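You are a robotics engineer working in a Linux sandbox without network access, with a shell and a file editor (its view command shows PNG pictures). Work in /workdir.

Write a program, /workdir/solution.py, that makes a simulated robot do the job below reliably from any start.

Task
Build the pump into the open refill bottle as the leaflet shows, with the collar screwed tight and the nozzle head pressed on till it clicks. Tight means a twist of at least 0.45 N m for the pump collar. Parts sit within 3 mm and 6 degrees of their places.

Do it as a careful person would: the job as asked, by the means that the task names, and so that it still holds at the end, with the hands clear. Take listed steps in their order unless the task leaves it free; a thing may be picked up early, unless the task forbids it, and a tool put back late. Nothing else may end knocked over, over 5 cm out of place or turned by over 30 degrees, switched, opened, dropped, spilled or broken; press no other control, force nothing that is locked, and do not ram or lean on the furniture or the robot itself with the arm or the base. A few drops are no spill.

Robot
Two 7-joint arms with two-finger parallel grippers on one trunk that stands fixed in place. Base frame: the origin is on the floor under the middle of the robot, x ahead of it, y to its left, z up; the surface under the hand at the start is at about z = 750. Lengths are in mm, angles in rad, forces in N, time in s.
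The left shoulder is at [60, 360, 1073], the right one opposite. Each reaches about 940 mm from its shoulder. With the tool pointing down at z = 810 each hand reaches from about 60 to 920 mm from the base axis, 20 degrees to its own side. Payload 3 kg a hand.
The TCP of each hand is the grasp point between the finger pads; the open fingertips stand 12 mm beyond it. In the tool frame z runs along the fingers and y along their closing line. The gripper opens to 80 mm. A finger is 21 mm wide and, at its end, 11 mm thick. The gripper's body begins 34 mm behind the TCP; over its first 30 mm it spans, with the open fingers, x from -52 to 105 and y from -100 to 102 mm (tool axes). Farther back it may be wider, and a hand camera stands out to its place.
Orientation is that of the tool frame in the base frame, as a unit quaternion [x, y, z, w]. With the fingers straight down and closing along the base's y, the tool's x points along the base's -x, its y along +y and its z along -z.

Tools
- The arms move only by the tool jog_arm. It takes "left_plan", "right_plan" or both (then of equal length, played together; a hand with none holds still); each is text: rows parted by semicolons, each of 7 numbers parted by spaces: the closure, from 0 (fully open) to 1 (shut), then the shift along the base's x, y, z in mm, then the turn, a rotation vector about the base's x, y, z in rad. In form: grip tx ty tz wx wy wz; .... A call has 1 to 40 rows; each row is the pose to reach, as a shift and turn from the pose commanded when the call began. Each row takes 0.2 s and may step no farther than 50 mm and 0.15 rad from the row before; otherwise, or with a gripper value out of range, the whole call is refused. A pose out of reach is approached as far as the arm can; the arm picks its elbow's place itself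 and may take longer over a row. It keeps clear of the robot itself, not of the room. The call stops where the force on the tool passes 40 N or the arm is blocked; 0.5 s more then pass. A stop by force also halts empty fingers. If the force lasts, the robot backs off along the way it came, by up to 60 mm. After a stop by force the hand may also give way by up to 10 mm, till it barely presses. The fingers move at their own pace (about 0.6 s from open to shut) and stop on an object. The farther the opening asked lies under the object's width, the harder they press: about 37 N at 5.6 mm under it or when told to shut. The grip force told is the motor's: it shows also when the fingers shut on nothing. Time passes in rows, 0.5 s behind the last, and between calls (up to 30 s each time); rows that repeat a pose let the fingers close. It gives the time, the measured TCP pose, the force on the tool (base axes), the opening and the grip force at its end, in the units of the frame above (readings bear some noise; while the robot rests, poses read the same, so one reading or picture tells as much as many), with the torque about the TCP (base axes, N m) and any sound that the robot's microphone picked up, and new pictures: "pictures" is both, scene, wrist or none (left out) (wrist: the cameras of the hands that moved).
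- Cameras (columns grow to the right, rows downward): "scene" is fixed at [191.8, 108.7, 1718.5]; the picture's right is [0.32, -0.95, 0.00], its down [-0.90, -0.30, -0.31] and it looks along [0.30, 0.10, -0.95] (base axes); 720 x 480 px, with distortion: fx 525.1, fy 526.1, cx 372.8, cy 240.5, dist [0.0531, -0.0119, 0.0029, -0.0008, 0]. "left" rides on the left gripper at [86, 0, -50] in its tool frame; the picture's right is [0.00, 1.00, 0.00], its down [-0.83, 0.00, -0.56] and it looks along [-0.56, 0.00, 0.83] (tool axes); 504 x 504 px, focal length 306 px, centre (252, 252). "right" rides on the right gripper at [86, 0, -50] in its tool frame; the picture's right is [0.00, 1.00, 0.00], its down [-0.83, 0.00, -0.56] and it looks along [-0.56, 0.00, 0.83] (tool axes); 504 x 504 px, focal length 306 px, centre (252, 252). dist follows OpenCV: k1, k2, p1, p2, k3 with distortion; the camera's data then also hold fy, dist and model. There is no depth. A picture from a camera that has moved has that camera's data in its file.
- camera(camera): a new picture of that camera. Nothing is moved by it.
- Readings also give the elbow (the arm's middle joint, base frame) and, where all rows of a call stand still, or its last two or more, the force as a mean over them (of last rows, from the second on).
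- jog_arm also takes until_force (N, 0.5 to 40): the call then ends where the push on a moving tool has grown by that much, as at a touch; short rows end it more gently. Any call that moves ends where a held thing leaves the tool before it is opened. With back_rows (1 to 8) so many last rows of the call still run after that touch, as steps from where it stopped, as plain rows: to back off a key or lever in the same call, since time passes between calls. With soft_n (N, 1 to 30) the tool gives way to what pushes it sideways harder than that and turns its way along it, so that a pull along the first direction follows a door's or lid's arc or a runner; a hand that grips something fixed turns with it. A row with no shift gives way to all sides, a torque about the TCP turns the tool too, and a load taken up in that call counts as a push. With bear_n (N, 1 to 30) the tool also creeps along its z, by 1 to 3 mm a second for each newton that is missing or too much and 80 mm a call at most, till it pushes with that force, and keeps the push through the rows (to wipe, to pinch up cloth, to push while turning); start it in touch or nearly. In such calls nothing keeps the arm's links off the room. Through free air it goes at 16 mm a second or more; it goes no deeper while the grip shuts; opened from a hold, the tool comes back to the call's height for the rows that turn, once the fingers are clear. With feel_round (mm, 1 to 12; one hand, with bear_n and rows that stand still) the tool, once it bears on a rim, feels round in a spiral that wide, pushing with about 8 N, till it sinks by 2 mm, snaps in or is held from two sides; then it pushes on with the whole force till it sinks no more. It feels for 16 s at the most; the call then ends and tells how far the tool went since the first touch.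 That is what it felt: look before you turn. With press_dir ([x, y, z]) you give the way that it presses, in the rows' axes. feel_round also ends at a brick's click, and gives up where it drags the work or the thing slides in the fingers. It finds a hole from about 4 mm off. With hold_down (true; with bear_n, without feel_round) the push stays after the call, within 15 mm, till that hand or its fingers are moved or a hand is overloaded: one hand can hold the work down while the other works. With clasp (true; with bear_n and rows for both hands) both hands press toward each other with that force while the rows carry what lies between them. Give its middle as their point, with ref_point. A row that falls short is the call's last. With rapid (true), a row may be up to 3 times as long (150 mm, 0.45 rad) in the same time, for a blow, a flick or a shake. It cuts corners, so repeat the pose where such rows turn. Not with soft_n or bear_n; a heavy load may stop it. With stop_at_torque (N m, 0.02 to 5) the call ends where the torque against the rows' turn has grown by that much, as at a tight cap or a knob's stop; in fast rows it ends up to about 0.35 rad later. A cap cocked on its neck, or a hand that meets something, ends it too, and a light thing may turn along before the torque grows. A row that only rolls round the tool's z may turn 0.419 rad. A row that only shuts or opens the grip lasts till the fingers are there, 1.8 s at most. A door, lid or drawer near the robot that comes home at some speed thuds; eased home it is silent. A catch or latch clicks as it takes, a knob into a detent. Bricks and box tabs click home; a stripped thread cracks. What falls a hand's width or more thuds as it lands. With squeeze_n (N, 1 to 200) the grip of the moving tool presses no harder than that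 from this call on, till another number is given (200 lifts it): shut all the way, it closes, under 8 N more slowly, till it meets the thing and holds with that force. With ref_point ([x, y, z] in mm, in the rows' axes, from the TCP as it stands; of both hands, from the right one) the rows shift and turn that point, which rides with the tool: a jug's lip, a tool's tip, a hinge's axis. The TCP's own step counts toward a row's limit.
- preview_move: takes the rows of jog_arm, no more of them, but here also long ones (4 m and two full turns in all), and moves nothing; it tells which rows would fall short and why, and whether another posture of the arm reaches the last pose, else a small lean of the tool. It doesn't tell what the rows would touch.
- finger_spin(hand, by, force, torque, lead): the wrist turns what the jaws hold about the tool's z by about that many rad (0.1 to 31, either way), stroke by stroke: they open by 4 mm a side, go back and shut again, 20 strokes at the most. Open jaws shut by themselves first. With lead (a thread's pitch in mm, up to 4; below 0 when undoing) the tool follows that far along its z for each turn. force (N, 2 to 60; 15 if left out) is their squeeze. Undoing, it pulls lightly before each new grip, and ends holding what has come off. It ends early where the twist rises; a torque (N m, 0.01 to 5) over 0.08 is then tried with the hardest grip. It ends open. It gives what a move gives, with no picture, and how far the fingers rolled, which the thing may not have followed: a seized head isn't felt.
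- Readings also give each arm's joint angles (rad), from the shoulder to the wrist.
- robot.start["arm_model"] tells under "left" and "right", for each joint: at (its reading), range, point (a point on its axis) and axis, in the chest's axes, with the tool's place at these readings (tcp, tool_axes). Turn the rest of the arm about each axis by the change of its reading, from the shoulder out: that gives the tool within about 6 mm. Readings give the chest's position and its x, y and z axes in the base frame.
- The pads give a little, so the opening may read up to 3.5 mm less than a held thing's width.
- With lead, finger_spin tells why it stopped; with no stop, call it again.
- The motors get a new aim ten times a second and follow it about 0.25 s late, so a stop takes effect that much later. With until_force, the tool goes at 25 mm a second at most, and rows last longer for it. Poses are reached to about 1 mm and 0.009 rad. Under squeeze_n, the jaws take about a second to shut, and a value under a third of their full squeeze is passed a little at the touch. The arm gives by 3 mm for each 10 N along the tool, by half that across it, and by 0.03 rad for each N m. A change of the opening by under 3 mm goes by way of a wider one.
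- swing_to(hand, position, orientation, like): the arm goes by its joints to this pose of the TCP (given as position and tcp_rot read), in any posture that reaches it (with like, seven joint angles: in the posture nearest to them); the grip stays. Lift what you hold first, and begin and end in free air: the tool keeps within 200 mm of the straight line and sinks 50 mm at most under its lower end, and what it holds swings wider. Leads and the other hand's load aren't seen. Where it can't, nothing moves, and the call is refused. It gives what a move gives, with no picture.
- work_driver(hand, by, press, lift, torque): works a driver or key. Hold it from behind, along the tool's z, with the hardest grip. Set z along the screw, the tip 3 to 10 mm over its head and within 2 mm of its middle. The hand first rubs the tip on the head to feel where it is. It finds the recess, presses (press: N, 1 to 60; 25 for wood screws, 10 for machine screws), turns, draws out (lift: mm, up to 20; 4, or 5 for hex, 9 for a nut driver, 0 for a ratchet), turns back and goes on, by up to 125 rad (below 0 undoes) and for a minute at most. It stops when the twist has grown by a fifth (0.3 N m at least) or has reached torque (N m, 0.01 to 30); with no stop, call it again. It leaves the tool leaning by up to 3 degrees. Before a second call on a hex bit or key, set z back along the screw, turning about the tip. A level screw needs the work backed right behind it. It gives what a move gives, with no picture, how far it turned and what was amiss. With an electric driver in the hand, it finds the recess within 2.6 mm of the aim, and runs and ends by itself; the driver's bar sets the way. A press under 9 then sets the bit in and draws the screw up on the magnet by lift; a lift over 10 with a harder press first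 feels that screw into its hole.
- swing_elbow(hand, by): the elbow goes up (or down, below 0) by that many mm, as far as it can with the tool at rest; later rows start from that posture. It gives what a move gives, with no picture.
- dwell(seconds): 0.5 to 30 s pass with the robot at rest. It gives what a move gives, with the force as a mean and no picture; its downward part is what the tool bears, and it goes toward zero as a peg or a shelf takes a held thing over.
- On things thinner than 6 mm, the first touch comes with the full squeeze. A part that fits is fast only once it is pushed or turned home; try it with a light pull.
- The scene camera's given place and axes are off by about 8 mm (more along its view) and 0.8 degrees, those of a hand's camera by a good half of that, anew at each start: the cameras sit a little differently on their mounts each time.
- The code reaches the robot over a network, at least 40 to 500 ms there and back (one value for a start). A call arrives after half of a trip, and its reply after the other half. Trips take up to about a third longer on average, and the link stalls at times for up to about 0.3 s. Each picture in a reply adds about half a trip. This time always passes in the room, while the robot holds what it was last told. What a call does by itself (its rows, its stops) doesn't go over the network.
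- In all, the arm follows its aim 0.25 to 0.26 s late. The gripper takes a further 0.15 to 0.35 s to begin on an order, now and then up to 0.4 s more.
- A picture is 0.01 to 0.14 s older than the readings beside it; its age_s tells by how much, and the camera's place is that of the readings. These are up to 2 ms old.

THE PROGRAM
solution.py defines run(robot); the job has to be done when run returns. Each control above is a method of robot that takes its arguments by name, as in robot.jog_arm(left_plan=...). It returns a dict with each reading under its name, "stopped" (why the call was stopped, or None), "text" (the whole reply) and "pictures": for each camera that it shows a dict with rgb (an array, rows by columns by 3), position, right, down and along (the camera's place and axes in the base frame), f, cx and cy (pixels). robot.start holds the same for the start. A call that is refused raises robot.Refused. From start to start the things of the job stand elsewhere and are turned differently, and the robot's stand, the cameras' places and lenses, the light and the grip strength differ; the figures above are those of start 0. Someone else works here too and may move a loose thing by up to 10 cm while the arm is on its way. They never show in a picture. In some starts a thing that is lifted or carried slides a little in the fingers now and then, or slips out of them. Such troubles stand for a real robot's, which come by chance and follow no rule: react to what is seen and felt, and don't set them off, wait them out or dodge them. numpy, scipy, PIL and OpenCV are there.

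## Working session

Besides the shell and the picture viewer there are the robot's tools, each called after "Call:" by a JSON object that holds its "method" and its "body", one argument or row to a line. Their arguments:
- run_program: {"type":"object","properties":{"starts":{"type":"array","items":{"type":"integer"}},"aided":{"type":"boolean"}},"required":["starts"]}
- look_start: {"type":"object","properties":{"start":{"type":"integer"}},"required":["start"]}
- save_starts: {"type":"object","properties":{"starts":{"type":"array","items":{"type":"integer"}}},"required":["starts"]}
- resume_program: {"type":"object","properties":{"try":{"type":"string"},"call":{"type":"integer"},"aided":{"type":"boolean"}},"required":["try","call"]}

Start 0 reads:
time_s: 0.0
left_position: [382.8, 386.1, 1122.0]
left_tcp_rot: [0.0, 1.0, 0.0, 0.0]
left_contact_force: [0.1, -0.4, 0.2]
left_moment: [-0.03, 0.0, 0.0]
left_grip_width: 80.0
left_grasp_force: 0.0
left_joint angles: [-0.037, -0.752, -0.037, 2.615, -0.026, 1.279, -0.056]
left_elbow: [-96.1, 357.6, 1358.0]
right_position: [511.5, -49.2, 1152.0]
right_tcp_rot: [0.0, 1.0, 0.0, 0.0]
right_contact_force: [-0.1, -0.3, 0.1]
right_moment: [0.01, 0.03, 0.0]
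right_grip_width: 79.8
right_grasp_force: 0.0
right_joint angles: [0.489, -0.044, 0.112, 1.909, 0.005, 1.274, 0.599]
right_elbow: [115.7, -317.1, 1393.5]
chest position: [-0.1, 0.1, 1073.0]
chest axes: [[1.0, 0.0, 0.0], [0.0, 1.0, 0.0], [0.0, 0.0, 1.0]]
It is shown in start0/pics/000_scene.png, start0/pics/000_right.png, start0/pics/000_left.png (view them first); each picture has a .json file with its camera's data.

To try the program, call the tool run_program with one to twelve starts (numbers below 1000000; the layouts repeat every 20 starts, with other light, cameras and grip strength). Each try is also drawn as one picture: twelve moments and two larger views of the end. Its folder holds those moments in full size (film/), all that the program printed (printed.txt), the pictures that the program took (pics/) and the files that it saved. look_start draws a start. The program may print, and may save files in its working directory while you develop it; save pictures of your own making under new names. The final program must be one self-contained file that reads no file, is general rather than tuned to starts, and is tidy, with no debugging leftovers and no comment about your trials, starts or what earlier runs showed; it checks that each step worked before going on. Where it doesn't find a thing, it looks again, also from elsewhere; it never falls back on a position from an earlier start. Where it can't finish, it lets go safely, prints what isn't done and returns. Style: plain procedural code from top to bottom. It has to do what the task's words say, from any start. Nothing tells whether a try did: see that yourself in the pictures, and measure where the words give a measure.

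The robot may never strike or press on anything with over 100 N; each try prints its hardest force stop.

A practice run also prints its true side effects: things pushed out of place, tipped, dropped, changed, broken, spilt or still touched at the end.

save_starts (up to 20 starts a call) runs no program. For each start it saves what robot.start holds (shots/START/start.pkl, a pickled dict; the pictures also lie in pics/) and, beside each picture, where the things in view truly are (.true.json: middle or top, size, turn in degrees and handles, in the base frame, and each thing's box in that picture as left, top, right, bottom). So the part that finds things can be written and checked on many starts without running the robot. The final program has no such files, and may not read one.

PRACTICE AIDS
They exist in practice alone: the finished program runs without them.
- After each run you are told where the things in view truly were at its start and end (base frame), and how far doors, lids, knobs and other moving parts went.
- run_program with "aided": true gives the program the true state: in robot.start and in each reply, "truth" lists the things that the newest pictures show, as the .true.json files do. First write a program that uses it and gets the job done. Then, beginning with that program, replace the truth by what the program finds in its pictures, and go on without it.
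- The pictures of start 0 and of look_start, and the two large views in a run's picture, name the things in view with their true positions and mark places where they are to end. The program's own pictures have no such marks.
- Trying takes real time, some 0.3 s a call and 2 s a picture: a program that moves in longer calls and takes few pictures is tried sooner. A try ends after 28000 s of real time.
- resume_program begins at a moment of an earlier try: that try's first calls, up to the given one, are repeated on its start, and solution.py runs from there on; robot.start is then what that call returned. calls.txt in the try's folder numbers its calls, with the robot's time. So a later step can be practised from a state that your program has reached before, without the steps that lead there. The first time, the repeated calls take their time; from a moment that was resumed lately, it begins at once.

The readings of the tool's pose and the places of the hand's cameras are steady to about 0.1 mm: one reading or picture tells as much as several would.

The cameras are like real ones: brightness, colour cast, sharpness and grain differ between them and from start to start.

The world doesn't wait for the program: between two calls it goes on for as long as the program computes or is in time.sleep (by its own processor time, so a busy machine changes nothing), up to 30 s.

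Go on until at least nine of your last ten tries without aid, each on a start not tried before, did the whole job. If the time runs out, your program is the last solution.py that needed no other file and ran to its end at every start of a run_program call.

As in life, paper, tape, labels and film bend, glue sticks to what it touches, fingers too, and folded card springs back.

```bash
cd /workdir; ls -laR . | head -50; cat start0/pics/*.json; nproc; free -g
```

```text
.:
total 16
drwxr-xr-x  4 agent agent 4096 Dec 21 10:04 .
drwxr-xr-x 22 root  root  4096 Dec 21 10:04 ..
drwxr-xr-x  2 agent agent 4096 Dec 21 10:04 pics
drwxr-xr-x  3 agent agent 4096 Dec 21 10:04 start0

./pics:
total 8
drwxr-xr-x 2 agent agent 4096 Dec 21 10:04 .
drwxr-xr-x 4 agent agent 4096 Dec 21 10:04 ..

./start0:
total 12
drwxr-xr-x 3 agent agent 4096 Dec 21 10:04 .
drwxr-xr-x 4 agent agent 4096 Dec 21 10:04 ..
drwxr-xr-x 2 agent agent 4096 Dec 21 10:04 pics

./start0/pics:
total 1020
drwxr-xr-x 2 agent agent   4096 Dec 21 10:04 .
drwxr-xr-x 3 agent agent   4096 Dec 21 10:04 ..
-rw-r--r-- 1 agent agent    195 Jan  1  1970 000_left.json
-rw-r--r-- 1 agent agent 302913 Jan  1  1970 000_left.png
-rw-r--r-- 1 agent agent    193 Jan  1  1970 000_right.json
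-rw-r--r-- 1 agent agent 284951 Jan  1  1970 000_right.png
-rw-r--r-- 1 agent agent    274 Jan  1  1970 000_scene.json
-rw-r--r-- 1 agent agent 433707 Jan  1  1970 000_scene.png
{"position": [296.2, 385.9, 1172.5], "right": [-0.0003, 1.0, -0.0012], "down": [0.8277, 0.0008, 0.5612], "along": [0.5612, -0.0009, -0.8277], "f": 305.5, "cx": 252.0, "cy": 252.0, "age_s": 0.032}{"position": [425.2, -50.1, 1201.8], "right": [-0.0004, 1.0, -0.0015], "down": [0.8276, 0.0012, 0.5614], "along": [0.5614, -0.001, -0.8276], "f": 305.5, "cx": 252.0, "cy": 252.0, "age_s": 0.04}{"position": [191.8, 108.7, 1718.5], "right": [0.3162, -0.9487, 0.0], "down": [-0.9007, -0.3002, -0.3141], "along": [0.298, 0.0993, -0.9494], "f": 525.1, "cx": 372.8, "cy": 240.5, "fy": 526.1, "dist": [0.0531, -0.0119, 0.0029, -0.0008, 0], "model": "radial", "age_s": 0.071}2
               total        used        free      shared  buff/cache   available
Mem:               3           0           3           0           0           3
Swap:              0           0           0
```

View /workdir/start0/pics/000_scene.png

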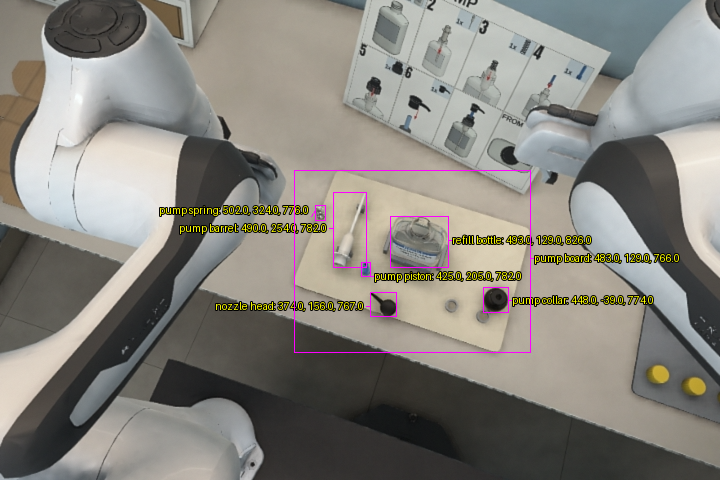

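View /workdir/start0/pics/000_right.png

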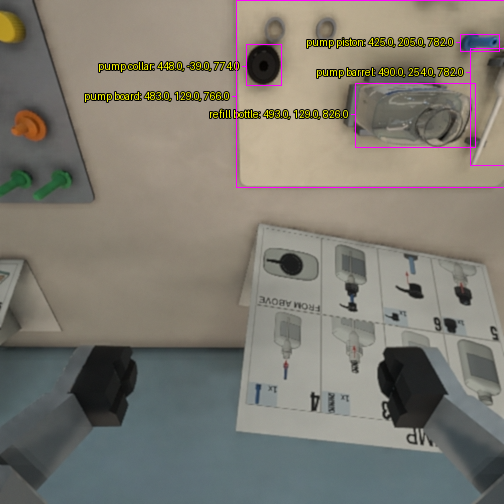

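View /workdir/start0/pics/000_left.png

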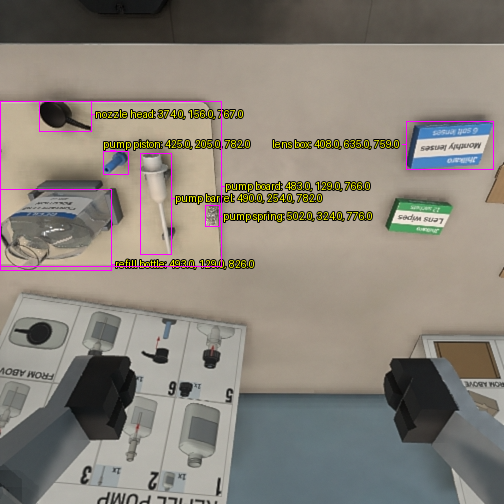

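Call:
{"method": "save_starts", "body": {
  "starts": [0,1,2,3,4,5,6,7,8,9,10,11,12,13,14,15,16,17,18,19]
}}

```text
shots/0: start.pkl, pics/000_scene.true.json, pics/000_right.true.json, pics/000_left.true.json
shots/1: start.pkl, pics/000_scene.true.json, pics/000_right.true.json, pics/000_left.true.json
shots/2: start.pkl, pics/000_scene.true.json, pics/000_right.true.json, pics/000_left.true.json
shots/3: start.pkl, pics/000_scene.true.json, pics/000_right.true.json, pics/000_left.true.json
shots/4: start.pkl, pics/000_scene.true.json, pics/000_right.true.json, pics/000_left.true.json
shots/5: start.pkl, pics/000_scene.true.json, pics/000_right.true.json, pics/000_left.true.json
shots/6: start.pkl, pics/000_scene.true.json, pics/000_right.true.json, pics/000_left.true.json
shots/7: start.pkl, pics/000_scene.true.json, pics/000_right.true.json, pics/000_left.true.json
shots/8: start.pkl, pics/000_scene.true.json, pics/000_right.true.json, pics/000_left.true.json
shots/9: start.pkl, pics/000_scene.true.json, pics/000_right.true.json, pics/000_left.true.json
shots/10: start.pkl, pics/000_scene.true.json, pics/000_right.true.json, pics/000_left.true.json
shots/11: start.pkl, pics/000_scene.true.json, pics/000_right.true.json, pics/000_left.true.json
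shots/12: start.pkl, pics/000_scene.true.json, pics/000_right.true.json, pics/000_left.true.json
shots/13: start.pkl, pics/000_scene.true.json, pics/000_right.true.json, pics/000_left.true.json
shots/14: start.pkl, pics/000_scene.true.json, pics/000_right.true.json, pics/000_left.true.json
shots/15: start.pkl, pics/000_scene.true.json, pics/000_right.true.json, pics/000_left.true.json
shots/16: start.pkl, pics/000_scene.true.json, pics/000_right.true.json, pics/000_left.true.json
shots/17: start.pkl, pics/000_scene.true.json, pics/000_right.true.json, pics/000_left.true.json
shots/18: start.pkl, pics/000_scene.true.json, pics/000_right.true.json, pics/000_left.true.json
shots/19: start.pkl, pics/000_scene.true.json, pics/000_right.true.json, pics/000_left.true.json
```

```bash
cd /workdir; ls shots/0 shots/0/pics; cat shots/0/pics/*.true.json; python3 -c "
import pickle
d=pickle.load(open('shots/0/start.pkl','rb'))
for k,v in d.items():
    if k=='pictures':
        for c,p in v.items(): print(c,{a:(b if a!='rgb' else b.shape) for a,b in p.items()})
    else: print(k,repr(v))
"; python3 -V; python3 -c "import cv2,scipy,numpy;print(cv2.__version__,scipy.__version__,numpy.__version__)"; pip list 2>/dev/null
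```

```text
shots/0:
pics
start.pkl

shots/0/pics:
000_left.json
000_left.png
000_left.true.json
000_right.json
000_right.png
000_right.true.json
000_scene.json
000_scene.png
000_scene.true.json
{"time_s": 0.0, "things": [{"name": "pump barrel", "centre": [490.0, 254.0, 782.0], "size": [35.0, 35.0, 150.0], "yaw": -90.0, "tilt": 90, "foot_top_z": [764.0, 800.0], "box": [140, 153, 171, 254]}, {"name": "pump spring", "centre": [502.0, 324.0, 776.0], "size": [15.0, 14.0, 40.0], "yaw": -167.0, "tilt": 0, "foot_top_z": [756.0, 796.0], "box": [205, 205, 219, 226]}, {"name": "pump piston", "centre": [425.0, 205.0, 782.0], "size": [17.0, 17.0, 52.0], "yaw": -93.0, "tilt": 0, "foot_top_z": [756.0, 808.0], "box": [103, 151, 128, 174]}, {"name": "pump collar", "centre": [448.0, -39.0, 774.0], "size": [42.0, 42.0, 36.0], "yaw": -171.0, "tilt": 0, "foot_top_z": [756.0, 791.0]}, {"name": "nozzle head", "centre": [374.0, 156.0, 767.0], "size": [58.0, 30.0, 22.0], "yaw": 67.0, "tilt": 0, "foot_top_z": [756.0, 778.0], "box": [39, 101, 91, 131]}, {"name": "refill bottle", "centre": [493.0, 129.0, 826.0], "size": [96.0, 52.0, 140.0], "yaw": -90.0, "tilt": 0, "foot_top_z": [756.0, 896.0], "box": [0, 189, 111, 270]}, {"name": "pump board", "centre": [483.0, 129.0, 766.0], "size": [400.0, 250.0, 31.0], "yaw": -90.0, "tilt": 0, "foot_top_z": [750.0, 781.0], "box": [0, 101, 221, 266]}, {"name": "lens box", "centre": [408.0, 635.0, 759.0], "size": [88.0, 52.0, 18.0], "yaw": -86.0, "tilt": 0, "foot_top_z": [750.0, 768.0], "box": [406, 121, 493, 169]}]}{"time_s": 0.0, "things": [{"name": "pump barrel", "centre": [490.0, 254.0, 782.0], "size": [35.0, 35.0, 150.0], "yaw": -90.0, "tilt": 90, "foot_top_z": [764.0, 800.0], "box": [470, 48, 504, 165]}, {"name": "pump spring", "centre": [502.0, 324.0, 776.0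], "size": [15.0, 14.0, 40.0], "yaw": -167.0, "tilt": 0, "foot_top_z": [756.0, 796.0]}, {"name": "pump piston", "centre": [425.0, 205.0, 782.0], "size": [17.0, 17.0, 52.0], "yaw": -93.0, "tilt": 0, "foot_top_z": [756.0, 808.0], "box": [460, 34, 499, 51]}, {"name": "pump collar", "centre": [448.0, -39.0, 774.0], "size": [42.0, 42.0, 36.0], "yaw": -171.0, "tilt": 0, "foot_top_z": [756.0, 791.0], "box": [246, 44, 281, 85]}, {"name": "nozzle head", "centre": [374.0, 156.0, 767.0], "size": [58.0, 30.0, 22.0], "yaw": 67.0, "tilt": 0, "foot_top_z": [756.0, 778.0]}, {"name": "refill bottle", "centre": [493.0, 129.0, 826.0], "size": [96.0, 52.0, 140.0], "yaw": -90.0, "tilt": 0, "foot_top_z": [756.0, 896.0], "box": [355, 83, 475, 147]}, {"name": "pump board", "centre": [483.0, 129.0, 766.0], "size": [400.0, 250.0, 31.0], "yaw": -90.0, "tilt": 0, "foot_top_z": [750.0, 781.0], "box": [236, 0, 504, 187]}, {"name": "lens box", "centre": [408.0, 635.0, 759.0], "size": [88.0, 52.0, 18.0], "yaw": -86.0, "tilt": 0, "foot_top_z": [750.0, 768.0]}]}{"time_s": 0.0, "things": [{"name": "pump barrel", "centre": [490.0, 254.0, 782.0], "size": [35.0, 35.0, 150.0], "yaw": -90.0, "tilt": 90, "foot_top_z": [764.0, 800.0], "box": [333, 192, 366, 267]}, {"name": "pump spring", "centre": [502.0, 324.0, 776.0], "size": [15.0, 14.0, 40.0], "yaw": -167.0, "tilt": 0, "foot_top_z": [756.0, 796.0], "box": [315, 205, 325, 220]}, {"name": "pump piston", "centre": [425.0, 205.0, 782.0], "size": [17.0, 17.0, 52.0], "yaw": -93.0, "tilt": 0, "foot_top_z": [756.0, 808.0], "box": [361, 262, 370, 276]}, {"name": "pump collar", "centre": [448.0, -39.0, 774.0], "size": [42.0, 42.0, 36.0], "yaw": -171.0, "tilt": 0, "foot_top_z": [756.0, 791.0], "box": [483, 287, 508, 312]}, {"name": "nozzle head", "centre": [374.0, 156.0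, 767.0], "size": [58.0, 30.0, 22.0], "yaw": 67.0, "tilt": 0, "foot_top_z": [756.0, 778.0], "box": [370, 292, 396, 316]}, {"name": "refill bottle", "centre": [493.0, 129.0, 826.0], "size": [96.0, 52.0, 140.0], "yaw": -90.0, "tilt": 0, "foot_top_z": [756.0, 896.0], "box": [390, 216, 448, 267]}, {"name": "pump board", "centre": [483.0, 129.0, 766.0], "size": [400.0, 250.0, 31.0], "yaw": -90.0, "tilt": 0, "foot_top_z": [750.0, 781.0], "box": [294, 170, 530, 352]}, {"name": "lens box", "centre": [408.0, 635.0, 759.0], "size": [88.0, 52.0, 18.0], "yaw": -86.0, "tilt": 0, "foot_top_z": [750.0, 768.0]}]}stopped None
text 'time_s: 0.0\nleft_position: [382.8, 386.1, 1122.0]\nleft_tcp_rot: [0.0, 1.0, 0.0, 0.0]\nleft_contact_force: [0.1, -0.4, 0.2]\nleft_moment: [-0.03, 0.0, 0.0]\nleft_grip_width: 80.0\nleft_grasp_force: 0.0\nleft_joint angles: [-0.037, -0.752, -0.037, 2.615, -0.026, 1.279, -0.056]\nleft_elbow: [-96.1, 357.6, 1358.0]\nright_position: [511.5, -49.2, 1152.0]\nright_tcp_rot: [0.0, 1.0, 0.0, 0.0]\nright_contact_force: [-0.1, -0.3, 0.1]\nright_moment: [0.01, 0.03, 0.0]\nright_grip_width: 79.8\nright_grasp_force: 0.0\nright_joint angles: [0.489, -0.044, 0.112, 1.909, 0.005, 1.274, 0.599]\nright_elbow: [115.7, -317.1, 1393.5]\nchest position: [-0.1, 0.1, 1073.0]\nchest axes: [[1.0, 0.0, 0.0], [0.0, 1.0, 0.0], [0.0, 0.0, 1.0]]'
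time_s 0.0
left_position [382.8, 386.1, 1122.0]
left_tcp_rot [0.0, 1.0, 0.0, 0.0]
left_contact_force [0.1, -0.4, 0.2]
left_moment [-0.03, 0.0, 0.0]
left_grip_width 80.0
left_grasp_force 0.0
left_joint angles [-0.037, -0.752, -0.037, 2.615, -0.026, 1.279, -0.056]
left_elbow [-96.1, 357.6, 1358.0]
right_position [511.5, -49.2, 1152.0]
right_tcp_rot [0.0, 1.0, 0.0, 0.0]
right_contact_force [-0.1, -0.3, 0.1]
right_moment [0.01, 0.03, 0.0]
right_grip_width 79.8
right_grasp_force 0.0
right_joint angles [0.489, -0.044, 0.112, 1.909, 0.005, 1.274, 0.599]
right_elbow [115.7, -317.1, 1393.5]
chest position [-0.1, 0.1, 1073.0]
chest axes [[1.0, 0.0, 0.0], [0.0, 1.0, 0.0], [0.0, 0.0, 1.0]]
scene {'position': array([ 191.8,  108.7, 1718.5]), 'right': array([ 0.3162, -0.9487,  0.    ]), 'down': array([-0.9007, -0.3002, -0.3141]), 'along': array([ 0.298 ,  0.0993, -0.9494]), 'f': 525.1, 'cx': 372.8, 'cy': 240.5, 'fy': 526.1, 'dist': array([ 0.0531, -0.0119,  0.0029, -0.0008,  0.    ]), 'model': 'radial', 'age_s': 0.071, 'rgb': (480, 720, 3)}
right {'position': array([ 425.2,  -50.1, 1201.8]), 'right': array([-4.0e-04,  1.0e+00, -1.5e-03]), 'down': array([0.8276, 0.0012, 0.5614]), 'along': array([ 0.5614, -0.001 , -0.8276]), 'f': 305.5, 'cx': 252.0, 'cy': 252.0, 'age_s': 0.04, 'rgb': (504, 504, 3)}
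left {'position': array([ 296.2,  385.9, 1172.5]), 'right': array([-3.0e-04,  1.0e+00, -1.2e-03]), 'down': array([8.277e-01, 8.000e-04, 5.612e-01]), 'along': array([ 0.5612, -0.0009, -0.8277]), 'f': 305.5, 'cx': 252.0, 'cy': 252.0, 'age_s': 0.032, 'rgb': (504, 504, 3)}
arm_model {'left': {'at': [-0.03735, -0.75241, -0.03595, 2.61381, -0.02566, 1.2802, -0.05603], 'range': [[-2.86234, 2.86234], [-1.72788, 1.72788], [-2.86234, 2.86234], [0.10472, 3.03687], [-2.86234, 2.86234], [-0.57596, 3.12414], [-3.64774, 2.07694]], 'point': [[60.0, 360.0, 0.0], [60.0, 360.0, 0.0], [-155.8, 351.9, 230.7], [-95.8, 357.2, 287.0], [295.0, 381.3, 256.0], [295.0, 381.3, 256.0], [382.9, 386.2, 149.0]], 'axis': [[0.0, 0.0, -1.0], [-0.0373, 0.9993, 0.0], [0.683, 0.0255, -0.73], [-0.0635, 0.9977, -0.0246], [-0.9565, -0.0538, 0.2866], [-0.0561, 0.9984, 0.0001], [0.0001, -0.0001, 1.0]], 'slides': [False, False, False, False, False, False, False], 'tcp': [382.8, 386.2, 49.0], 'tool_axes': [[-1.0, -0.0001, 0.0001], [-0.0001, 1.0, 0.0001], [-0.0001, 0.0001, -1.0]]}, 'right': {'at': [0.48887, -0.04294, 0.1117, 1.90991, 0.00489, 1.27426, 0.59917], 'range': [[-2.86234, 2.86234], [-1.72788, 1.72788], [-2.86234, 2.86234], [0.10472, 3.03687], [-2.86234, 2.86234], [-0.57596, 3.12414], [-3.64774, 2.07694]], 'point': [[60.0, -360.0, 0.0], [60.0, -360.0, 0.0], [48.0, -366.4, 315.7], [116.0, -319.8, 319.2], [439.0, -98.8, 285.9], [439.0, -98.8, 285.9], [511.7, -49.2, 179.0]], 'axis': [[0.0, 0.0, 1.0], [-0.4696, 0.8829, 0.0], [-0.0379, -0.0202, 0.9991], [-0.565, 0.825, -0.0048], [0.7899, 0.5393, -0.2921], [-0.5639, 0.8259, 0.0], [0.0001, 0.0, -1.0]], 'slides': [False, False, False, False, False, False, False], 'tcp': [511.7, -49.2, 79.0], 'tool_axes': [[-1.0, 0.0, -0.0001], [0.0, 1.0, 0.0], [0.0001, 0.0, -1.0]]}}
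Python 3.13.15
4.12.0 1.16.1 2.3.5
```

```bash
cd /workdir; cat > tab.py <<'E'
import json,pickle,numpy as np
from PIL import Image
for s in range(20):
    t=json.load(open(f'shots/{s}/pics/000_scene.true.json'))['things']
    d=pickle.load(open(f'shots/{s}/start.pkl','rb'))
    print(s,d['left_position'],d['right_position'],d['pictures']['scene']['position'], d['chest position'])
    for x in t:
        print('    ',x['name'],x['centre'],x['size'],x['yaw'],x['tilt'],x['foot_top_z'],'' if 'box' in x else 'NOBOX', {k:v for k,v in x.items() if k not in ('name','centre','size','yaw','tilt','foot_top_z','box')} or '')
for g in range(0,20,6):
    ims=[Image.fromarray(pickle.load(open(f'shots/{s}/start.pkl','rb'))['pictures']['scene']['rgb']) for s in range(g,min(g+6,20))]
    W=Image.new('RGB',(1440,1440))
    for i,m in enumerate(ims): W.paste(m,((i%2)*720,(i//2)*480))
    W.save(f'pics/scenes{g}.png')
E
python3 tab.py
```

```text
0 [382.8, 386.1, 1122.0] [511.5, -49.2, 1152.0] [ 191.8  108.7 1718.5] [-0.1, 0.1, 1073.0]
     pump barrel [490.0, 254.0, 782.0] [35.0, 35.0, 150.0] -90.0 90 [764.0, 800.0]  
     pump spring [502.0, 324.0, 776.0] [15.0, 14.0, 40.0] -167.0 0 [756.0, 796.0]  
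     pump piston [425.0, 205.0, 782.0] [17.0, 17.0, 52.0] -93.0 0 [756.0, 808.0]  
     pump collar [448.0, -39.0, 774.0] [42.0, 42.0, 36.0] -171.0 0 [756.0, 791.0]  
     nozzle head [374.0, 156.0, 767.0] [58.0, 30.0, 22.0] 67.0 0 [756.0, 778.0]  
     refill bottle [493.0, 129.0, 826.0] [96.0, 52.0, 140.0] -90.0 0 [756.0, 896.0]  
     pump board [483.0, 129.0, 766.0] [400.0, 250.0, 31.0] -90.0 0 [750.0, 781.0]  
     lens box [408.0, 635.0, 759.0] [88.0, 52.0, 18.0] -86.0 0 [750.0, 768.0] NOBOX 
1 [556.7, 285.6, 1131.9] [558.4, -179.3, 1097.5] [ 341.4   51.8 1827.8] [-0.1, -0.1, 1072.9]
     pump barrel [590.0, 204.0, 782.0] [35.0, 35.0, 150.0] -90.0 90 [764.0, 800.0]  
     pump spring [732.0, -78.0, 770.0] [15.0, 14.0, 40.0] 63.0 0 [750.0, 790.0]  
     pump piston [440.0, -159.0, 776.0] [17.0, 17.0, 52.0] 115.0 0 [750.0, 802.0]  
     pump collar [511.0, 123.0, 774.0] [42.0, 42.0, 36.0] -126.0 0 [756.0, 791.0]  
     nozzle head [473.0, -41.0, 767.0] [58.0, 30.0, 22.0] -144.0 0 [756.0, 778.0]  
     bottle brush [578.0, -445.0, 812.0] [19.0, 19.0, 112.0] -90.0 0 [756.0, 868.0] NOBOX 
     refill bottle [593.0, 79.0, 826.0] [96.0, 52.0, 140.0] -90.0 0 [756.0, 896.0]  
     washed cap [511.0, -385.0, 767.0] [29.0, 29.0, 22.0] -90.0 0 [756.0, 778.0] NOBOX 
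     long peg [693.0, -385.0, 795.0] [28.0, 28.0, 75.0] -90.0 0 [758.0, 833.0] NOBOX 
     short peg [618.0, -400.0, 780.0] [38.0, 38.0, 45.0] -90.0 0 [758.0, 803.0] NOBOX 
     washed cap [511.0, -445.0, 767.0] [29.0, 29.0, 22.0] -90.0 0 [756.0, 778.0] NOBOX 
     long peg [693.0, -445.0, 795.0] [28.0, 28.0, 75.0] -90.0 0 [758.0, 833.0] NOBOX 
     pump board [583.0, 79.0, 766.0] [400.0, 250.0, 31.0] -90.0 0 [750.0, 781.0]  
     peg board [603.0, -445.0, 764.0] [184.0, 270.0, 28.0] -90.0 0 [750.0, 778.0]  
2 [577.7, 118.3, 1063.2] [562.3, -243.0, 1099.3] [ 288.9  770.4 1294. ] [0.1, -0.1, 1073.1]
     pump barrel [490.0, 104.0, 782.0] [35.0, 35.0, 150.0] -90.0 90 [764.0, 800.0]  
     pump spring [632.0, -88.0, 770.0] [15.0, 14.0, 40.0] 125.0 0 [750.0, 790.0]  
     pump piston [321.0, -80.0, 757.0] [17.0, 17.0, 52.0] -93.0 95 [745.0, 769.0]  
     pump collar [419.0, -24.0, 774.0] [42.0, 42.0, 36.0] 37.0 0 [756.0, 791.0]  
     nozzle head [527.0, -211.0, 767.0] [58.0, 30.0, 22.0] -63.0 0 [756.0, 778.0] NOBOX 
     refill bottle [493.0, -21.0, 826.0] [96.0, 52.0, 140.0] -90.0 0 [756.0, 896.0]  
     pump leaflet [836.0, 44.0, 883.0] [420.0, 193.0, 265.0] -99.0 0 [750.0, 1015.0]  
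     pump board [483.0, -21.0, 766.0] [400.0, 250.0, 31.0] -90.0 0 [750.0, 781.0]  
     long peg [593.0, -485.0, 795.0] [28.0, 28.0, 75.0] -90.0 0 [758.0, 833.0]  
     short peg [518.0, -500.0, 780.0] [38.0, 38.0, 45.0] -90.0 0 [758.0, 803.0]  
     bottle brush [478.0, -545.0, 812.0] [19.0, 19.0, 112.0] -90.0 0 [756.0, 868.0]  
     long peg [593.0, -545.0, 795.0] [28.0, 28.0, 75.0] -90.0 0 [758.0, 833.0]  
     washed cap [411.0, -485.0, 767.0] [29.0, 29.0, 22.0] -90.0 0 [756.0, 778.0]  
3 [586.9, 307.1, 1083.8] [497.7, -168.0, 1090.5] [ 435.2   73.4 1796. ] [0.0, -0.0, 1072.9]
     pump barrel [640.0, 254.0, 782.0] [35.0, 35.0, 150.0] -90.0 90 [764.0, 800.0]  
     pump spring [583.0, -93.0, 770.0] [15.0, 14.0, 40.0] 15.0 0 [750.0, 790.0]  
     pump piston [514.0, -119.0, 776.0] [17.0, 17.0, 52.0] -167.0 0 [750.0, 802.0]  
     pump collar [453.0, 11.0, 768.0] [42.0, 42.0, 36.0] 37.0 0 [750.0, 785.0]  
     nozzle head [788.0, -12.0, 761.0] [58.0, 30.0, 22.0] -12.0 0 [750.0, 772.0]  
     refill bottle [643.0, 129.0, 826.0] [96.0, 52.0, 140.0] -90.0 0 [756.0, 896.0]  
     washed cap [561.0, -335.0, 767.0] [29.0, 29.0, 22.0] -90.0 0 [756.0, 778.0] NOBOX 
     bottle brush [628.0, -395.0, 812.0] [19.0, 19.0, 112.0] -90.0 0 [756.0, 868.0] NOBOX 
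     pump board [633.0, 129.0, 766.0] [400.0, 250.0, 31.0] -90.0 0 [750.0, 781.0]  
     washed cap [561.0, -395.0, 767.0] [29.0, 29.0, 22.0] -90.0 0 [756.0, 778.0] NOBOX 
     short peg [668.0, -350.0, 780.0] [38.0, 38.0, 45.0] -90.0 0 [758.0, 803.0]  
     long peg [743.0, -335.0, 795.0] [28.0, 28.0, 75.0] -90.0 0 [758.0, 833.0]  
     washed cap [561.0, -455.0, 767.0] [29.0, 29.0, 22.0] -90.0 0 [756.0, 778.0] NOBOX 
     peg board [653.0, -395.0, 764.0] [184.0, 270.0, 28.0] -90.0 0 [750.0, 778.0]  
     long peg [743.0, -395.0, 795.0] [28.0, 28.0, 75.0] -90.0 0 [758.0, 833.0]  
     short peg [668.0, -440.0, 780.0] [38.0, 38.0, 45.0] -90.0 0 [758.0, 803.0]  
4 [445.6, 341.1, 1110.8] [592.3, -139.2, 1116.3] [ 162.5  -81.7 2024.7] [0.1, 0.2, 1073.0]
     pump barrel [640.0, 204.0, 782.0] [35.0, 35.0, 150.0] -90.0 90 [764.0, 800.0]  
     pump spring [580.0, 259.0, 776.0] [15.0, 14.0, 40.0] 145.0 0 [756.0, 796.0]  
     pump piston [586.0, 115.0, 782.0] [17.0, 17.0, 52.0] -35.0 0 [756.0, 808.0]  
     pump collar [741.0, 67.0, 774.0] [42.0, 42.0, 36.0] 143.0 0 [756.0, 791.0]  
     nozzle head [511.0, 158.0, 767.0] [58.0, 30.0, 22.0] 127.0 0 [756.0, 778.0]  
     refill bottle [643.0, 79.0, 826.0] [96.0, 52.0, 140.0] -90.0 0 [756.0, 896.0]  
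     bottle brush [628.0, -445.0, 812.0] [19.0, 19.0, 112.0] -90.0 0 [756.0, 868.0]  
     pump board [633.0, 79.0, 766.0] [400.0, 250.0, 31.0] -90.0 0 [750.0, 781.0]  
     washed cap [561.0, -385.0, 767.0] [29.0, 29.0, 22.0] -90.0 0 [756.0, 778.0] NOBOX 
     long peg [743.0, -385.0, 795.0] [28.0, 28.0, 75.0] -90.0 0 [758.0, 833.0]  
     short peg [668.0, -400.0, 780.0] [38.0, 38.0, 45.0] -90.0 0 [758.0, 803.0]  
     lens box [558.0, 585.0, 759.0] [88.0, 52.0, 18.0] -86.0 0 [750.0, 768.0] NOBOX 
5 [585.6, 276.5, 1052.6] [566.4, -249.9, 1101.7] [ 231.4  693.4 1387.6] [0.0, 0.0, 1073.1]
     pump barrel [590.0, 204.0, 782.0] [35.0, 35.0, 150.0] -90.0 90 [764.0, 800.0]  
     pump spring [677.0, -150.0, 770.0] [15.0, 14.0, 40.0] 68.0 0 [750.0, 790.0]  
     pump piston [596.0, 161.0, 782.0] [17.0, 17.0, 52.0] -175.0 0 [756.0, 808.0]  
     pump collar [735.0, -155.0, 768.0] [42.0, 42.0, 36.0] -173.0 0 [750.0, 785.0]  
     nozzle head [581.0, -103.0, 767.0] [58.0, 30.0, 22.0] -179.0 0 [756.0, 778.0]  
     refill bottle [593.0, 79.0, 826.0] [96.0, 52.0, 140.0] -90.0 0 [756.0, 896.0]  
     bottle brush [578.0, -445.0, 812.0] [19.0, 19.0, 112.0] -90.0 0 [756.0, 868.0]  
     pump leaflet [852.0, 203.0, 883.0] [420.0, 193.0, 265.0] -84.0 0 [750.0, 1015.0]  
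     pump board [583.0, 79.0, 766.0] [400.0, 250.0, 31.0] -90.0 0 [750.0, 781.0]  
     short peg [618.0, -400.0, 780.0] [38.0, 38.0, 45.0] -90.0 0 [758.0, 803.0]  
     long peg [693.0, -385.0, 795.0] [28.0, 28.0, 75.0] -90.0 0 [758.0, 833.0]  
     washed cap [511.0, -385.0, 767.0] [29.0, 29.0, 22.0] -90.0 0 [756.0, 778.0]  
     long peg [693.0, -445.0, 795.0] [28.0, 28.0, 75.0] -90.0 0 [758.0, 833.0]  
     washed cap [511.0, -445.0, 767.0] [29.0, 29.0, 22.0] -90.0 0 [756.0, 778.0]  
     peg board [603.0, -445.0, 764.0] [184.0, 270.0, 28.0] -90.0 0 [750.0, 778.0]  
     short peg [618.0, -490.0, 780.0] [38.0, 38.0, 45.0] -90.0 0 [758.0, 803.0]  
6 [581.7, 243.8, 1068.3] [525.8, -306.8, 1077.7] [ -16.8  787.2 1678.3] [0.0, -0.1, 1073.0]
     pump barrel [490.0, 104.0, 782.0] [35.0, 35.0, 150.0] -90.0 90 [764.0, 800.0]  
     pump spring [541.0, 150.0, 776.0] [15.0, 14.0, 40.0] -30.0 0 [756.0, 796.0]  
     pump piston [645.0, -35.0, 757.0] [17.0, 17.0, 52.0] -89.0 95 [745.0, 769.0]  
     pump collar [474.0, -164.0, 774.0] [42.0, 42.0, 36.0] 86.0 0 [756.0, 791.0]  
     nozzle head [384.0, -222.0, 767.0] [58.0, 30.0, 22.0] -126.0 0 [756.0, 778.0]  
     long peg [593.0, -485.0, 795.0] [28.0, 28.0, 75.0] -90.0 0 [758.0, 833.0] NOBOX 
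     bottle brush [478.0, -545.0, 812.0] [19.0, 19.0, 112.0] -90.0 0 [756.0, 868.0] NOBOX 
     short peg [518.0, -500.0, 780.0] [38.0, 38.0, 45.0] -90.0 0 [758.0, 803.0] NOBOX 
     washed cap [411.0, -485.0, 767.0] [29.0, 29.0, 22.0] -90.0 0 [756.0, 778.0] NOBOX 
     pump leaflet [824.0, 66.0, 883.0] [420.0, 193.0, 265.0] -101.0 0 [750.0, 1015.0]  
     refill bottle [493.0, -21.0, 826.0] [96.0, 52.0, 140.0] -90.0 0 [756.0, 896.0]  
     long peg [593.0, -545.0, 795.0] [28.0, 28.0, 75.0] -90.0 0 [758.0, 833.0] NOBOX 
     wipes box [513.0, 480.0, 758.0] [80.0, 48.0, 16.0] -95.0 0 [750.0, 766.0]  
     peg board [503.0, -545.0, 764.0] [184.0, 270.0, 28.0] -90.0 0 [750.0, 778.0] NOBOX 
     washed cap [411.0, -545.0, 767.0] [29.0, 29.0, 22.0] -90.0 0 [756.0, 778.0] NOBOX 
     short peg [518.0, -590.0, 780.0] [38.0, 38.0, 45.0] -90.0 0 [758.0, 803.0] NOBOX 
7 [514.2, 441.1, 1056.2] [407.5, -50.2, 1077.4] [ 190.6  192.1 1756.3] [-0.1, -0.1, 1073.0]
     pump barrel [490.0, 204.0, 782.0] [35.0, 35.0, 150.0] -90.0 90 [764.0, 800.0]  
     pump spring [393.0, 101.0, 776.0] [15.0, 14.0, 40.0] -176.0 0 [756.0, 796.0]  
     pump piston [510.0, 251.0, 782.0] [17.0, 17.0, 52.0] -60.0 0 [756.0, 808.0]  
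     pump collar [419.0, 344.0, 768.0] [42.0, 42.0, 36.0] -116.0 0 [750.0, 785.0]  
     nozzle head [456.0, -92.0, 767.0] [58.0, 30.0, 22.0] 85.0 0 [756.0, 778.0]  
     refill bottle [493.0, 79.0, 826.0] [96.0, 52.0, 140.0] -90.0 0 [756.0, 896.0]  
     wipes box [513.0, 580.0, 758.0] [80.0, 48.0, 16.0] -95.0 0 [750.0, 766.0] NOBOX 
     lens box [408.0, 585.0, 759.0] [88.0, 52.0, 18.0] -86.0 0 [750.0, 768.0] NOBOX 
     pump board [483.0, 79.0, 766.0] [400.0, 250.0, 31.0] -90.0 0 [750.0, 781.0]  Traceback (most recent call last):
  File "/workdir/tab.py", line 8, in <module>
    print('    ',x['name'],x['centre'],x['size'],x['yaw'],x['tilt'],x['foot_top_z'],'' if 'box' in x else 'NOBOX', {k:v for k,v in x.items() if k not in ('name','centre','size','yaw','tilt','foot_top_z','box')} or '')
                                       ~^^^^^^^^
KeyError: 'size'
```

View /workdir/pics/scenes0.png

```text
The path /workdir/pics/scenes0.png does not exist. Please provide a valid path.
```

```bash
cd /workdir; cat > tab.py <<'E'
import json,pickle,numpy as np
from PIL import Image
for s in range(7,20):
    t=json.load(open(f'shots/{s}/pics/000_scene.true.json'))['things']
    d=pickle.load(open(f'shots/{s}/start.pkl','rb'))
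    print(s,d['left_position'],d['right_position'],d['pictures']['scene']['position'])
    for x in t:
        if 'size' not in x: print('   ??',x); continue
        if not any(k in x['name'] for k in ('pump','nozzle','refill')): continue
        print('    ',x['name'],x['centre'],x['size'] if 'leaf' in x['name'] else '',x['yaw'],x['tilt'],x['foot_top_z'],'' if 'box' in x else 'NOBOX', {k:v for k,v in x.items() if k not in ('name','centre','size','yaw','tilt','foot_top_z','box')} or '')
for g in range(0,20,6):
    ims=[Image.fromarray(pickle.load(open(f'shots/{s}/start.pkl','rb'))['pictures']['scene']['rgb']) for s in range(g,min(g+6,20))]
    W=Image.new('RGB',(1440,1440))
    for i,m in enumerate(ims): W.paste(m,((i%2)*720,(i//2)*480))
    W.save(f'pics/scenes{g}.png')
E
python3 tab.py
```

```text
7 [514.2, 441.1, 1056.2] [407.5, -50.2, 1077.4] [ 190.6  192.1 1756.3]
     pump barrel [490.0, 204.0, 782.0]  -90.0 90 [764.0, 800.0]  
     pump spring [393.0, 101.0, 776.0]  -176.0 0 [756.0, 796.0]  
     pump piston [510.0, 251.0, 782.0]  -60.0 0 [756.0, 808.0]  
     pump collar [419.0, 344.0, 768.0]  -116.0 0 [750.0, 785.0]  
     nozzle head [456.0, -92.0, 767.0]  85.0 0 [756.0, 778.0]  
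     refill bottle [493.0, 79.0, 826.0]  -90.0 0 [756.0, 896.0]  
     pump board [483.0, 79.0, 766.0]  -90.0 0 [750.0, 781.0]  
   ?? {'name': 'brown mailer right inner wall', 'centre': [446.0, 704.0, 751.0], 'handles': [[446.0, 683.0, 751.0]], 'moves': 'turns', 'axis': [-1.0, 0.0, 0.0], 'pivot': [446.0, 732.0, 751.0], 'now': -0.0, 'shut_open': [90.0, 0.0]}
8 [572.7, 199.6, 1047.7] [561.0, -244.7, 1097.5] [ 114.6  147.4 2131.4]
     pump barrel [590.0, 154.0, 782.0]  -90.0 90 [764.0, 800.0]  
     pump spring [604.0, -150.0, 776.0]  -36.0 0 [756.0, 796.0]  
     pump piston [467.0, -38.0, 782.0]  8.0 0 [756.0, 808.0]  
     pump collar [626.0, -228.0, 768.0]  51.0 0 [750.0, 785.0]  
     nozzle head [725.0, -77.0, 761.0]  -113.0 0 [750.0, 772.0]  
     refill bottle [593.0, 29.0, 826.0]  -90.0 0 [756.0, 896.0]  
     pump board [583.0, 29.0, 766.0]  -90.0 0 [750.0, 781.0]  
     pump leaflet [910.0, 163.0, 883.0] [420.0, 193.0, 265.0] -98.0 0 [750.0, 1015.0]  
9 [641.0, 163.3, 1047.7] [573.8, -306.2, 1129.5] [  97.4 -171.3 1733.3]
     pump barrel [490.0, 104.0, 782.0]  -90.0 90 [764.0, 800.0]  
     pump spring [409.0, 203.0, 770.0]  89.0 0 [750.0, 790.0]  
     pump piston [543.0, -259.0, 776.0]  109.0 0 [750.0, 802.0]  
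     pump collar [351.0, -215.0, 771.0]  17.0 10 [749.0, 793.0]  
     nozzle head [458.0, -120.0, 767.0]  51.0 0 [756.0, 778.0]  
     pump leaflet [782.0, 47.0, 883.0] [420.0, 193.0, 265.0] -85.0 0 [750.0, 1015.0]  
     refill bottle [493.0, -21.0, 826.0]  -90.0 0 [756.0, 896.0]  
     pump board [483.0, -21.0, 766.0]  -90.0 0 [750.0, 781.0]  
10 [553.3, 147.3, 1067.9] [435.7, -305.3, 1134.8] [ 123.   -81.3 1730.1]
     pump barrel [490.0, 154.0, 782.0]  -90.0 90 [764.0, 800.0]  
     pump spring [375.0, -73.0, 776.0]  -115.0 0 [756.0, 796.0]  
     pump piston [601.0, -231.0, 776.0]  2.0 0 [750.0, 802.0]  
     pump collar [463.0, -125.0, 774.0]  150.0 0 [756.0, 791.0]  
     nozzle head [628.0, -111.0, 761.0]  131.0 0 [750.0, 772.0]  
     refill bottle [493.0, 29.0, 826.0]  -90.0 0 [756.0, 896.0]  
     pump board [483.0, 29.0, 766.0]  -90.0 0 [750.0, 781.0]  
     pump leaflet [837.0, -57.0, 883.0] [420.0, 193.0, 265.0] -93.0 0 [750.0, 1015.0]  
11 [514.1, 284.2, 1072.9] [619.6, -173.7, 1047.4] [ 475.4  105.5 1778.8]
     pump barrel [640.0, 254.0, 782.0]  -90.0 90 [764.0, 800.0]  
     pump spring [584.0, 321.0, 776.0]  -45.0 0 [756.0, 796.0]  
     pump piston [701.0, -127.0, 776.0]  140.0 0 [750.0, 802.0]  
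     pump collar [719.0, 115.0, 774.0]  -96.0 0 [756.0, 791.0]  
     nozzle head [637.0, 4.0, 767.0]  148.0 0 [756.0, 778.0]  
     refill bottle [643.0, 129.0, 826.0]  -90.0 0 [756.0, 896.0]  
     pump board [633.0, 129.0, 766.0]  -90.0 0 [750.0, 781.0]  
12 [574.3, 331.5, 1083.0] [533.5, -152.4, 1134.9] [ 163.3  -10.7 1754.8]
     pump barrel [490.0, 204.0, 782.0]  -90.0 90 [764.0, 800.0]  
     pump spring [547.0, 121.0, 776.0]  -122.0 0 [756.0, 796.0]  
     pump piston [448.0, -174.0, 776.0]  52.0 0 [750.0, 802.0]  
     pump collar [606.0, 27.0, 774.0]  153.0 0 [756.0, 791.0]  
     nozzle head [499.0, -111.0, 767.0]  179.0 0 [756.0, 778.0]  
     pump leaflet [793.0, 182.0, 883.0] [420.0, 193.0, 265.0] -103.0 0 [750.0, 1015.0]  
     refill bottle [493.0, 79.0, 826.0]  -90.0 0 [756.0, 896.0]  
     pump board [483.0, 79.0, 766.0]  -90.0 0 [750.0, 781.0]  
13 [576.9, 181.6, 1092.1] [544.9, -215.8, 1139.9] [ 223.7  -84.4 1731.3]
     pump barrel [540.0, 154.0, 782.0]  -90.0 90 [764.0, 800.0]  
     pump spring [498.0, -80.0, 776.0]  126.0 0 [756.0, 796.0]  
     pump piston [607.0, 6.0, 782.0]  34.0 0 [756.0, 808.0]  
     pump collar [626.0, -77.0, 774.0]  -171.0 0 [756.0, 791.0]  
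     nozzle head [431.0, -132.0, 767.0]  -122.0 0 [756.0, 778.0]  
     refill bottle [543.0, 29.0, 826.0]  -90.0 0 [756.0, 896.0]  
     pump board [533.0, 29.0, 766.0]  -90.0 0 [750.0, 781.0]  
     pump leaflet [897.0, 44.0, 883.0] [420.0, 193.0, 265.0] -93.0 0 [750.0, 1015.0]  
14 [598.0, 171.2, 1072.7] [485.8, -231.0, 1138.4] [  94.6 -543.9 1460.6]
     pump barrel [490.0, 154.0, 782.0]  -90.0 90 [764.0, 800.0]  
     pump spring [549.0, -33.0, 776.0]  -8.0 0 [756.0, 796.0]  
     pump piston [462.0, -201.0, 776.0]  165.0 0 [750.0, 802.0]  
     pump collar [597.0, 30.0, 774.0]  -175.0 0 [756.0, 791.0]  
     nozzle head [604.0, -102.0, 767.0]  -42.0 0 [756.0, 778.0]  
     refill bottle [493.0, 29.0, 826.0]  -90.0 0 [756.0, 896.0]  
     pump leaflet [830.0, 63.0, 883.0] [420.0, 193.0, 265.0] -89.0 0 [750.0, 1015.0]  
     pump board [483.0, 29.0, 766.0]  -90.0 0 [750.0, 781.0]  
15 [611.6, 224.5, 1056.0] [549.1, -152.4, 1104.2] [ 303.7   -5.1 1691.4]
     pump barrel [590.0, 204.0, 782.0]  -90.0 90 [764.0, 800.0]  
     pump spring [579.0, -199.0, 770.0]  138.0 0 [750.0, 790.0] NOBOX 
     pump piston [554.0, -73.0, 782.0]  30.0 0 [756.0, 808.0]  
     pump collar [659.0, 111.0, 774.0]  164.0 0 [756.0, 791.0]  
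     nozzle head [440.0, -36.0, 762.0]  -122.0 18 [743.0, 782.0]  
     refill bottle [593.0, 79.0, 826.0]  -90.0 0 [756.0, 896.0]  
     pump board [583.0, 79.0, 766.0]  -90.0 0 [750.0, 781.0]  
     pump leaflet [851.0, 9.0, 883.0] [420.0, 193.0, 265.0] -94.0 0 [750.0, 1015.0]  
16 [529.0, 135.9, 1133.2] [459.5, -351.4, 1125.7] [ 206.2  593.8 1510.8]
     pump barrel [490.0, 54.0, 782.0]  -90.0 90 [764.0, 800.0]  
     pump spring [495.0, -259.0, 776.0]  159.0 0 [756.0, 796.0]  
     pump piston [588.0, -31.0, 782.0]  104.0 0 [756.0, 808.0]  
     pump collar [344.0, -29.0, 771.0]  25.0 11 [749.0, 794.0]  
     nozzle head [565.0, -279.0, 767.0]  -74.0 0 [756.0, 778.0]  
     refill bottle [493.0, -71.0, 826.0]  -90.0 0 [756.0, 896.0]  
     pump board [483.0, -71.0, 766.0]  -90.0 0 [750.0, 781.0]  
     pump leaflet [837.0, 47.0, 883.0] [420.0, 193.0, 265.0] -89.0 0 [750.0, 1015.0]  
17 [478.9, 197.0, 1098.7] [434.9, -290.6, 1083.1] [ 101.8  -11.2 2054.6]
     pump barrel [590.0, 104.0, 782.0]  -90.0 90 [764.0, 800.0]  
     pump spring [491.0, 94.0, 776.0]  178.0 0 [756.0, 796.0]  
     pump piston [648.0, -98.0, 782.0]  -149.0 0 [756.0, 808.0]  
     pump collar [504.0, -209.0, 774.0]  112.0 0 [756.0, 791.0]  
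     nozzle head [663.0, -215.0, 767.0]  150.0 0 [756.0, 779.0]  
     refill bottle [593.0, -21.0, 826.0]  -90.0 0 [756.0, 896.0]  
     pump board [583.0, -21.0, 766.0]  -90.0 0 [750.0, 781.0]  
18 [548.2, 298.8, 1078.4] [406.2, -59.7, 1090.9] [ 180.7   86.2 1815.1]
     pump barrel [490.0, 154.0, 782.0]  -90.0 90 [764.0, 800.0]  
     pump spring [564.0, 31.0, 776.0]  -143.0 0 [756.0, 796.0]  
     pump piston [363.0, 114.0, 782.0]  -51.0 0 [756.0, 808.0]  
     pump collar [365.0, 175.0, 774.0]  40.0 0 [756.0, 791.0]  
     nozzle head [328.0, -17.0, 761.0]  94.0 0 [750.0, 772.0]  
     refill bottle [493.0, 29.0, 826.0]  -90.0 0 [756.0, 896.0]  
     pump board [483.0, 29.0, 766.0]  -90.0 0 [750.0, 781.0]  
19 [516.6, 196.2, 1047.1] [595.4, -226.5, 1113.7] [ 289.1   -8.7 1789.3]
     pump barrel [440.0, 154.0, 782.0]  -90.0 90 [764.0, 800.0]  
     pump spring [534.0, 80.0, 776.0]  52.0 0 [756.0, 796.0]  
     pump piston [581.0, -63.0, 776.0]  96.0 0 [750.0, 802.0]  
     pump collar [347.0, 49.0, 774.0]  -160.0 0 [756.0, 791.0]  
     nozzle head [559.0, -143.0, 767.0]  69.0 0 [756.0, 778.0]  
     refill bottle [443.0, 29.0, 826.0]  -90.0 0 [756.0, 896.0]  
     pump board [433.0, 29.0, 766.0]  -90.0 0 [750.0, 781.0]  
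     pump leaflet [817.0, 2.0, 883.0] [420.0, 193.0, 265.0] -91.0 0 [750.0, 1015.0]  
```

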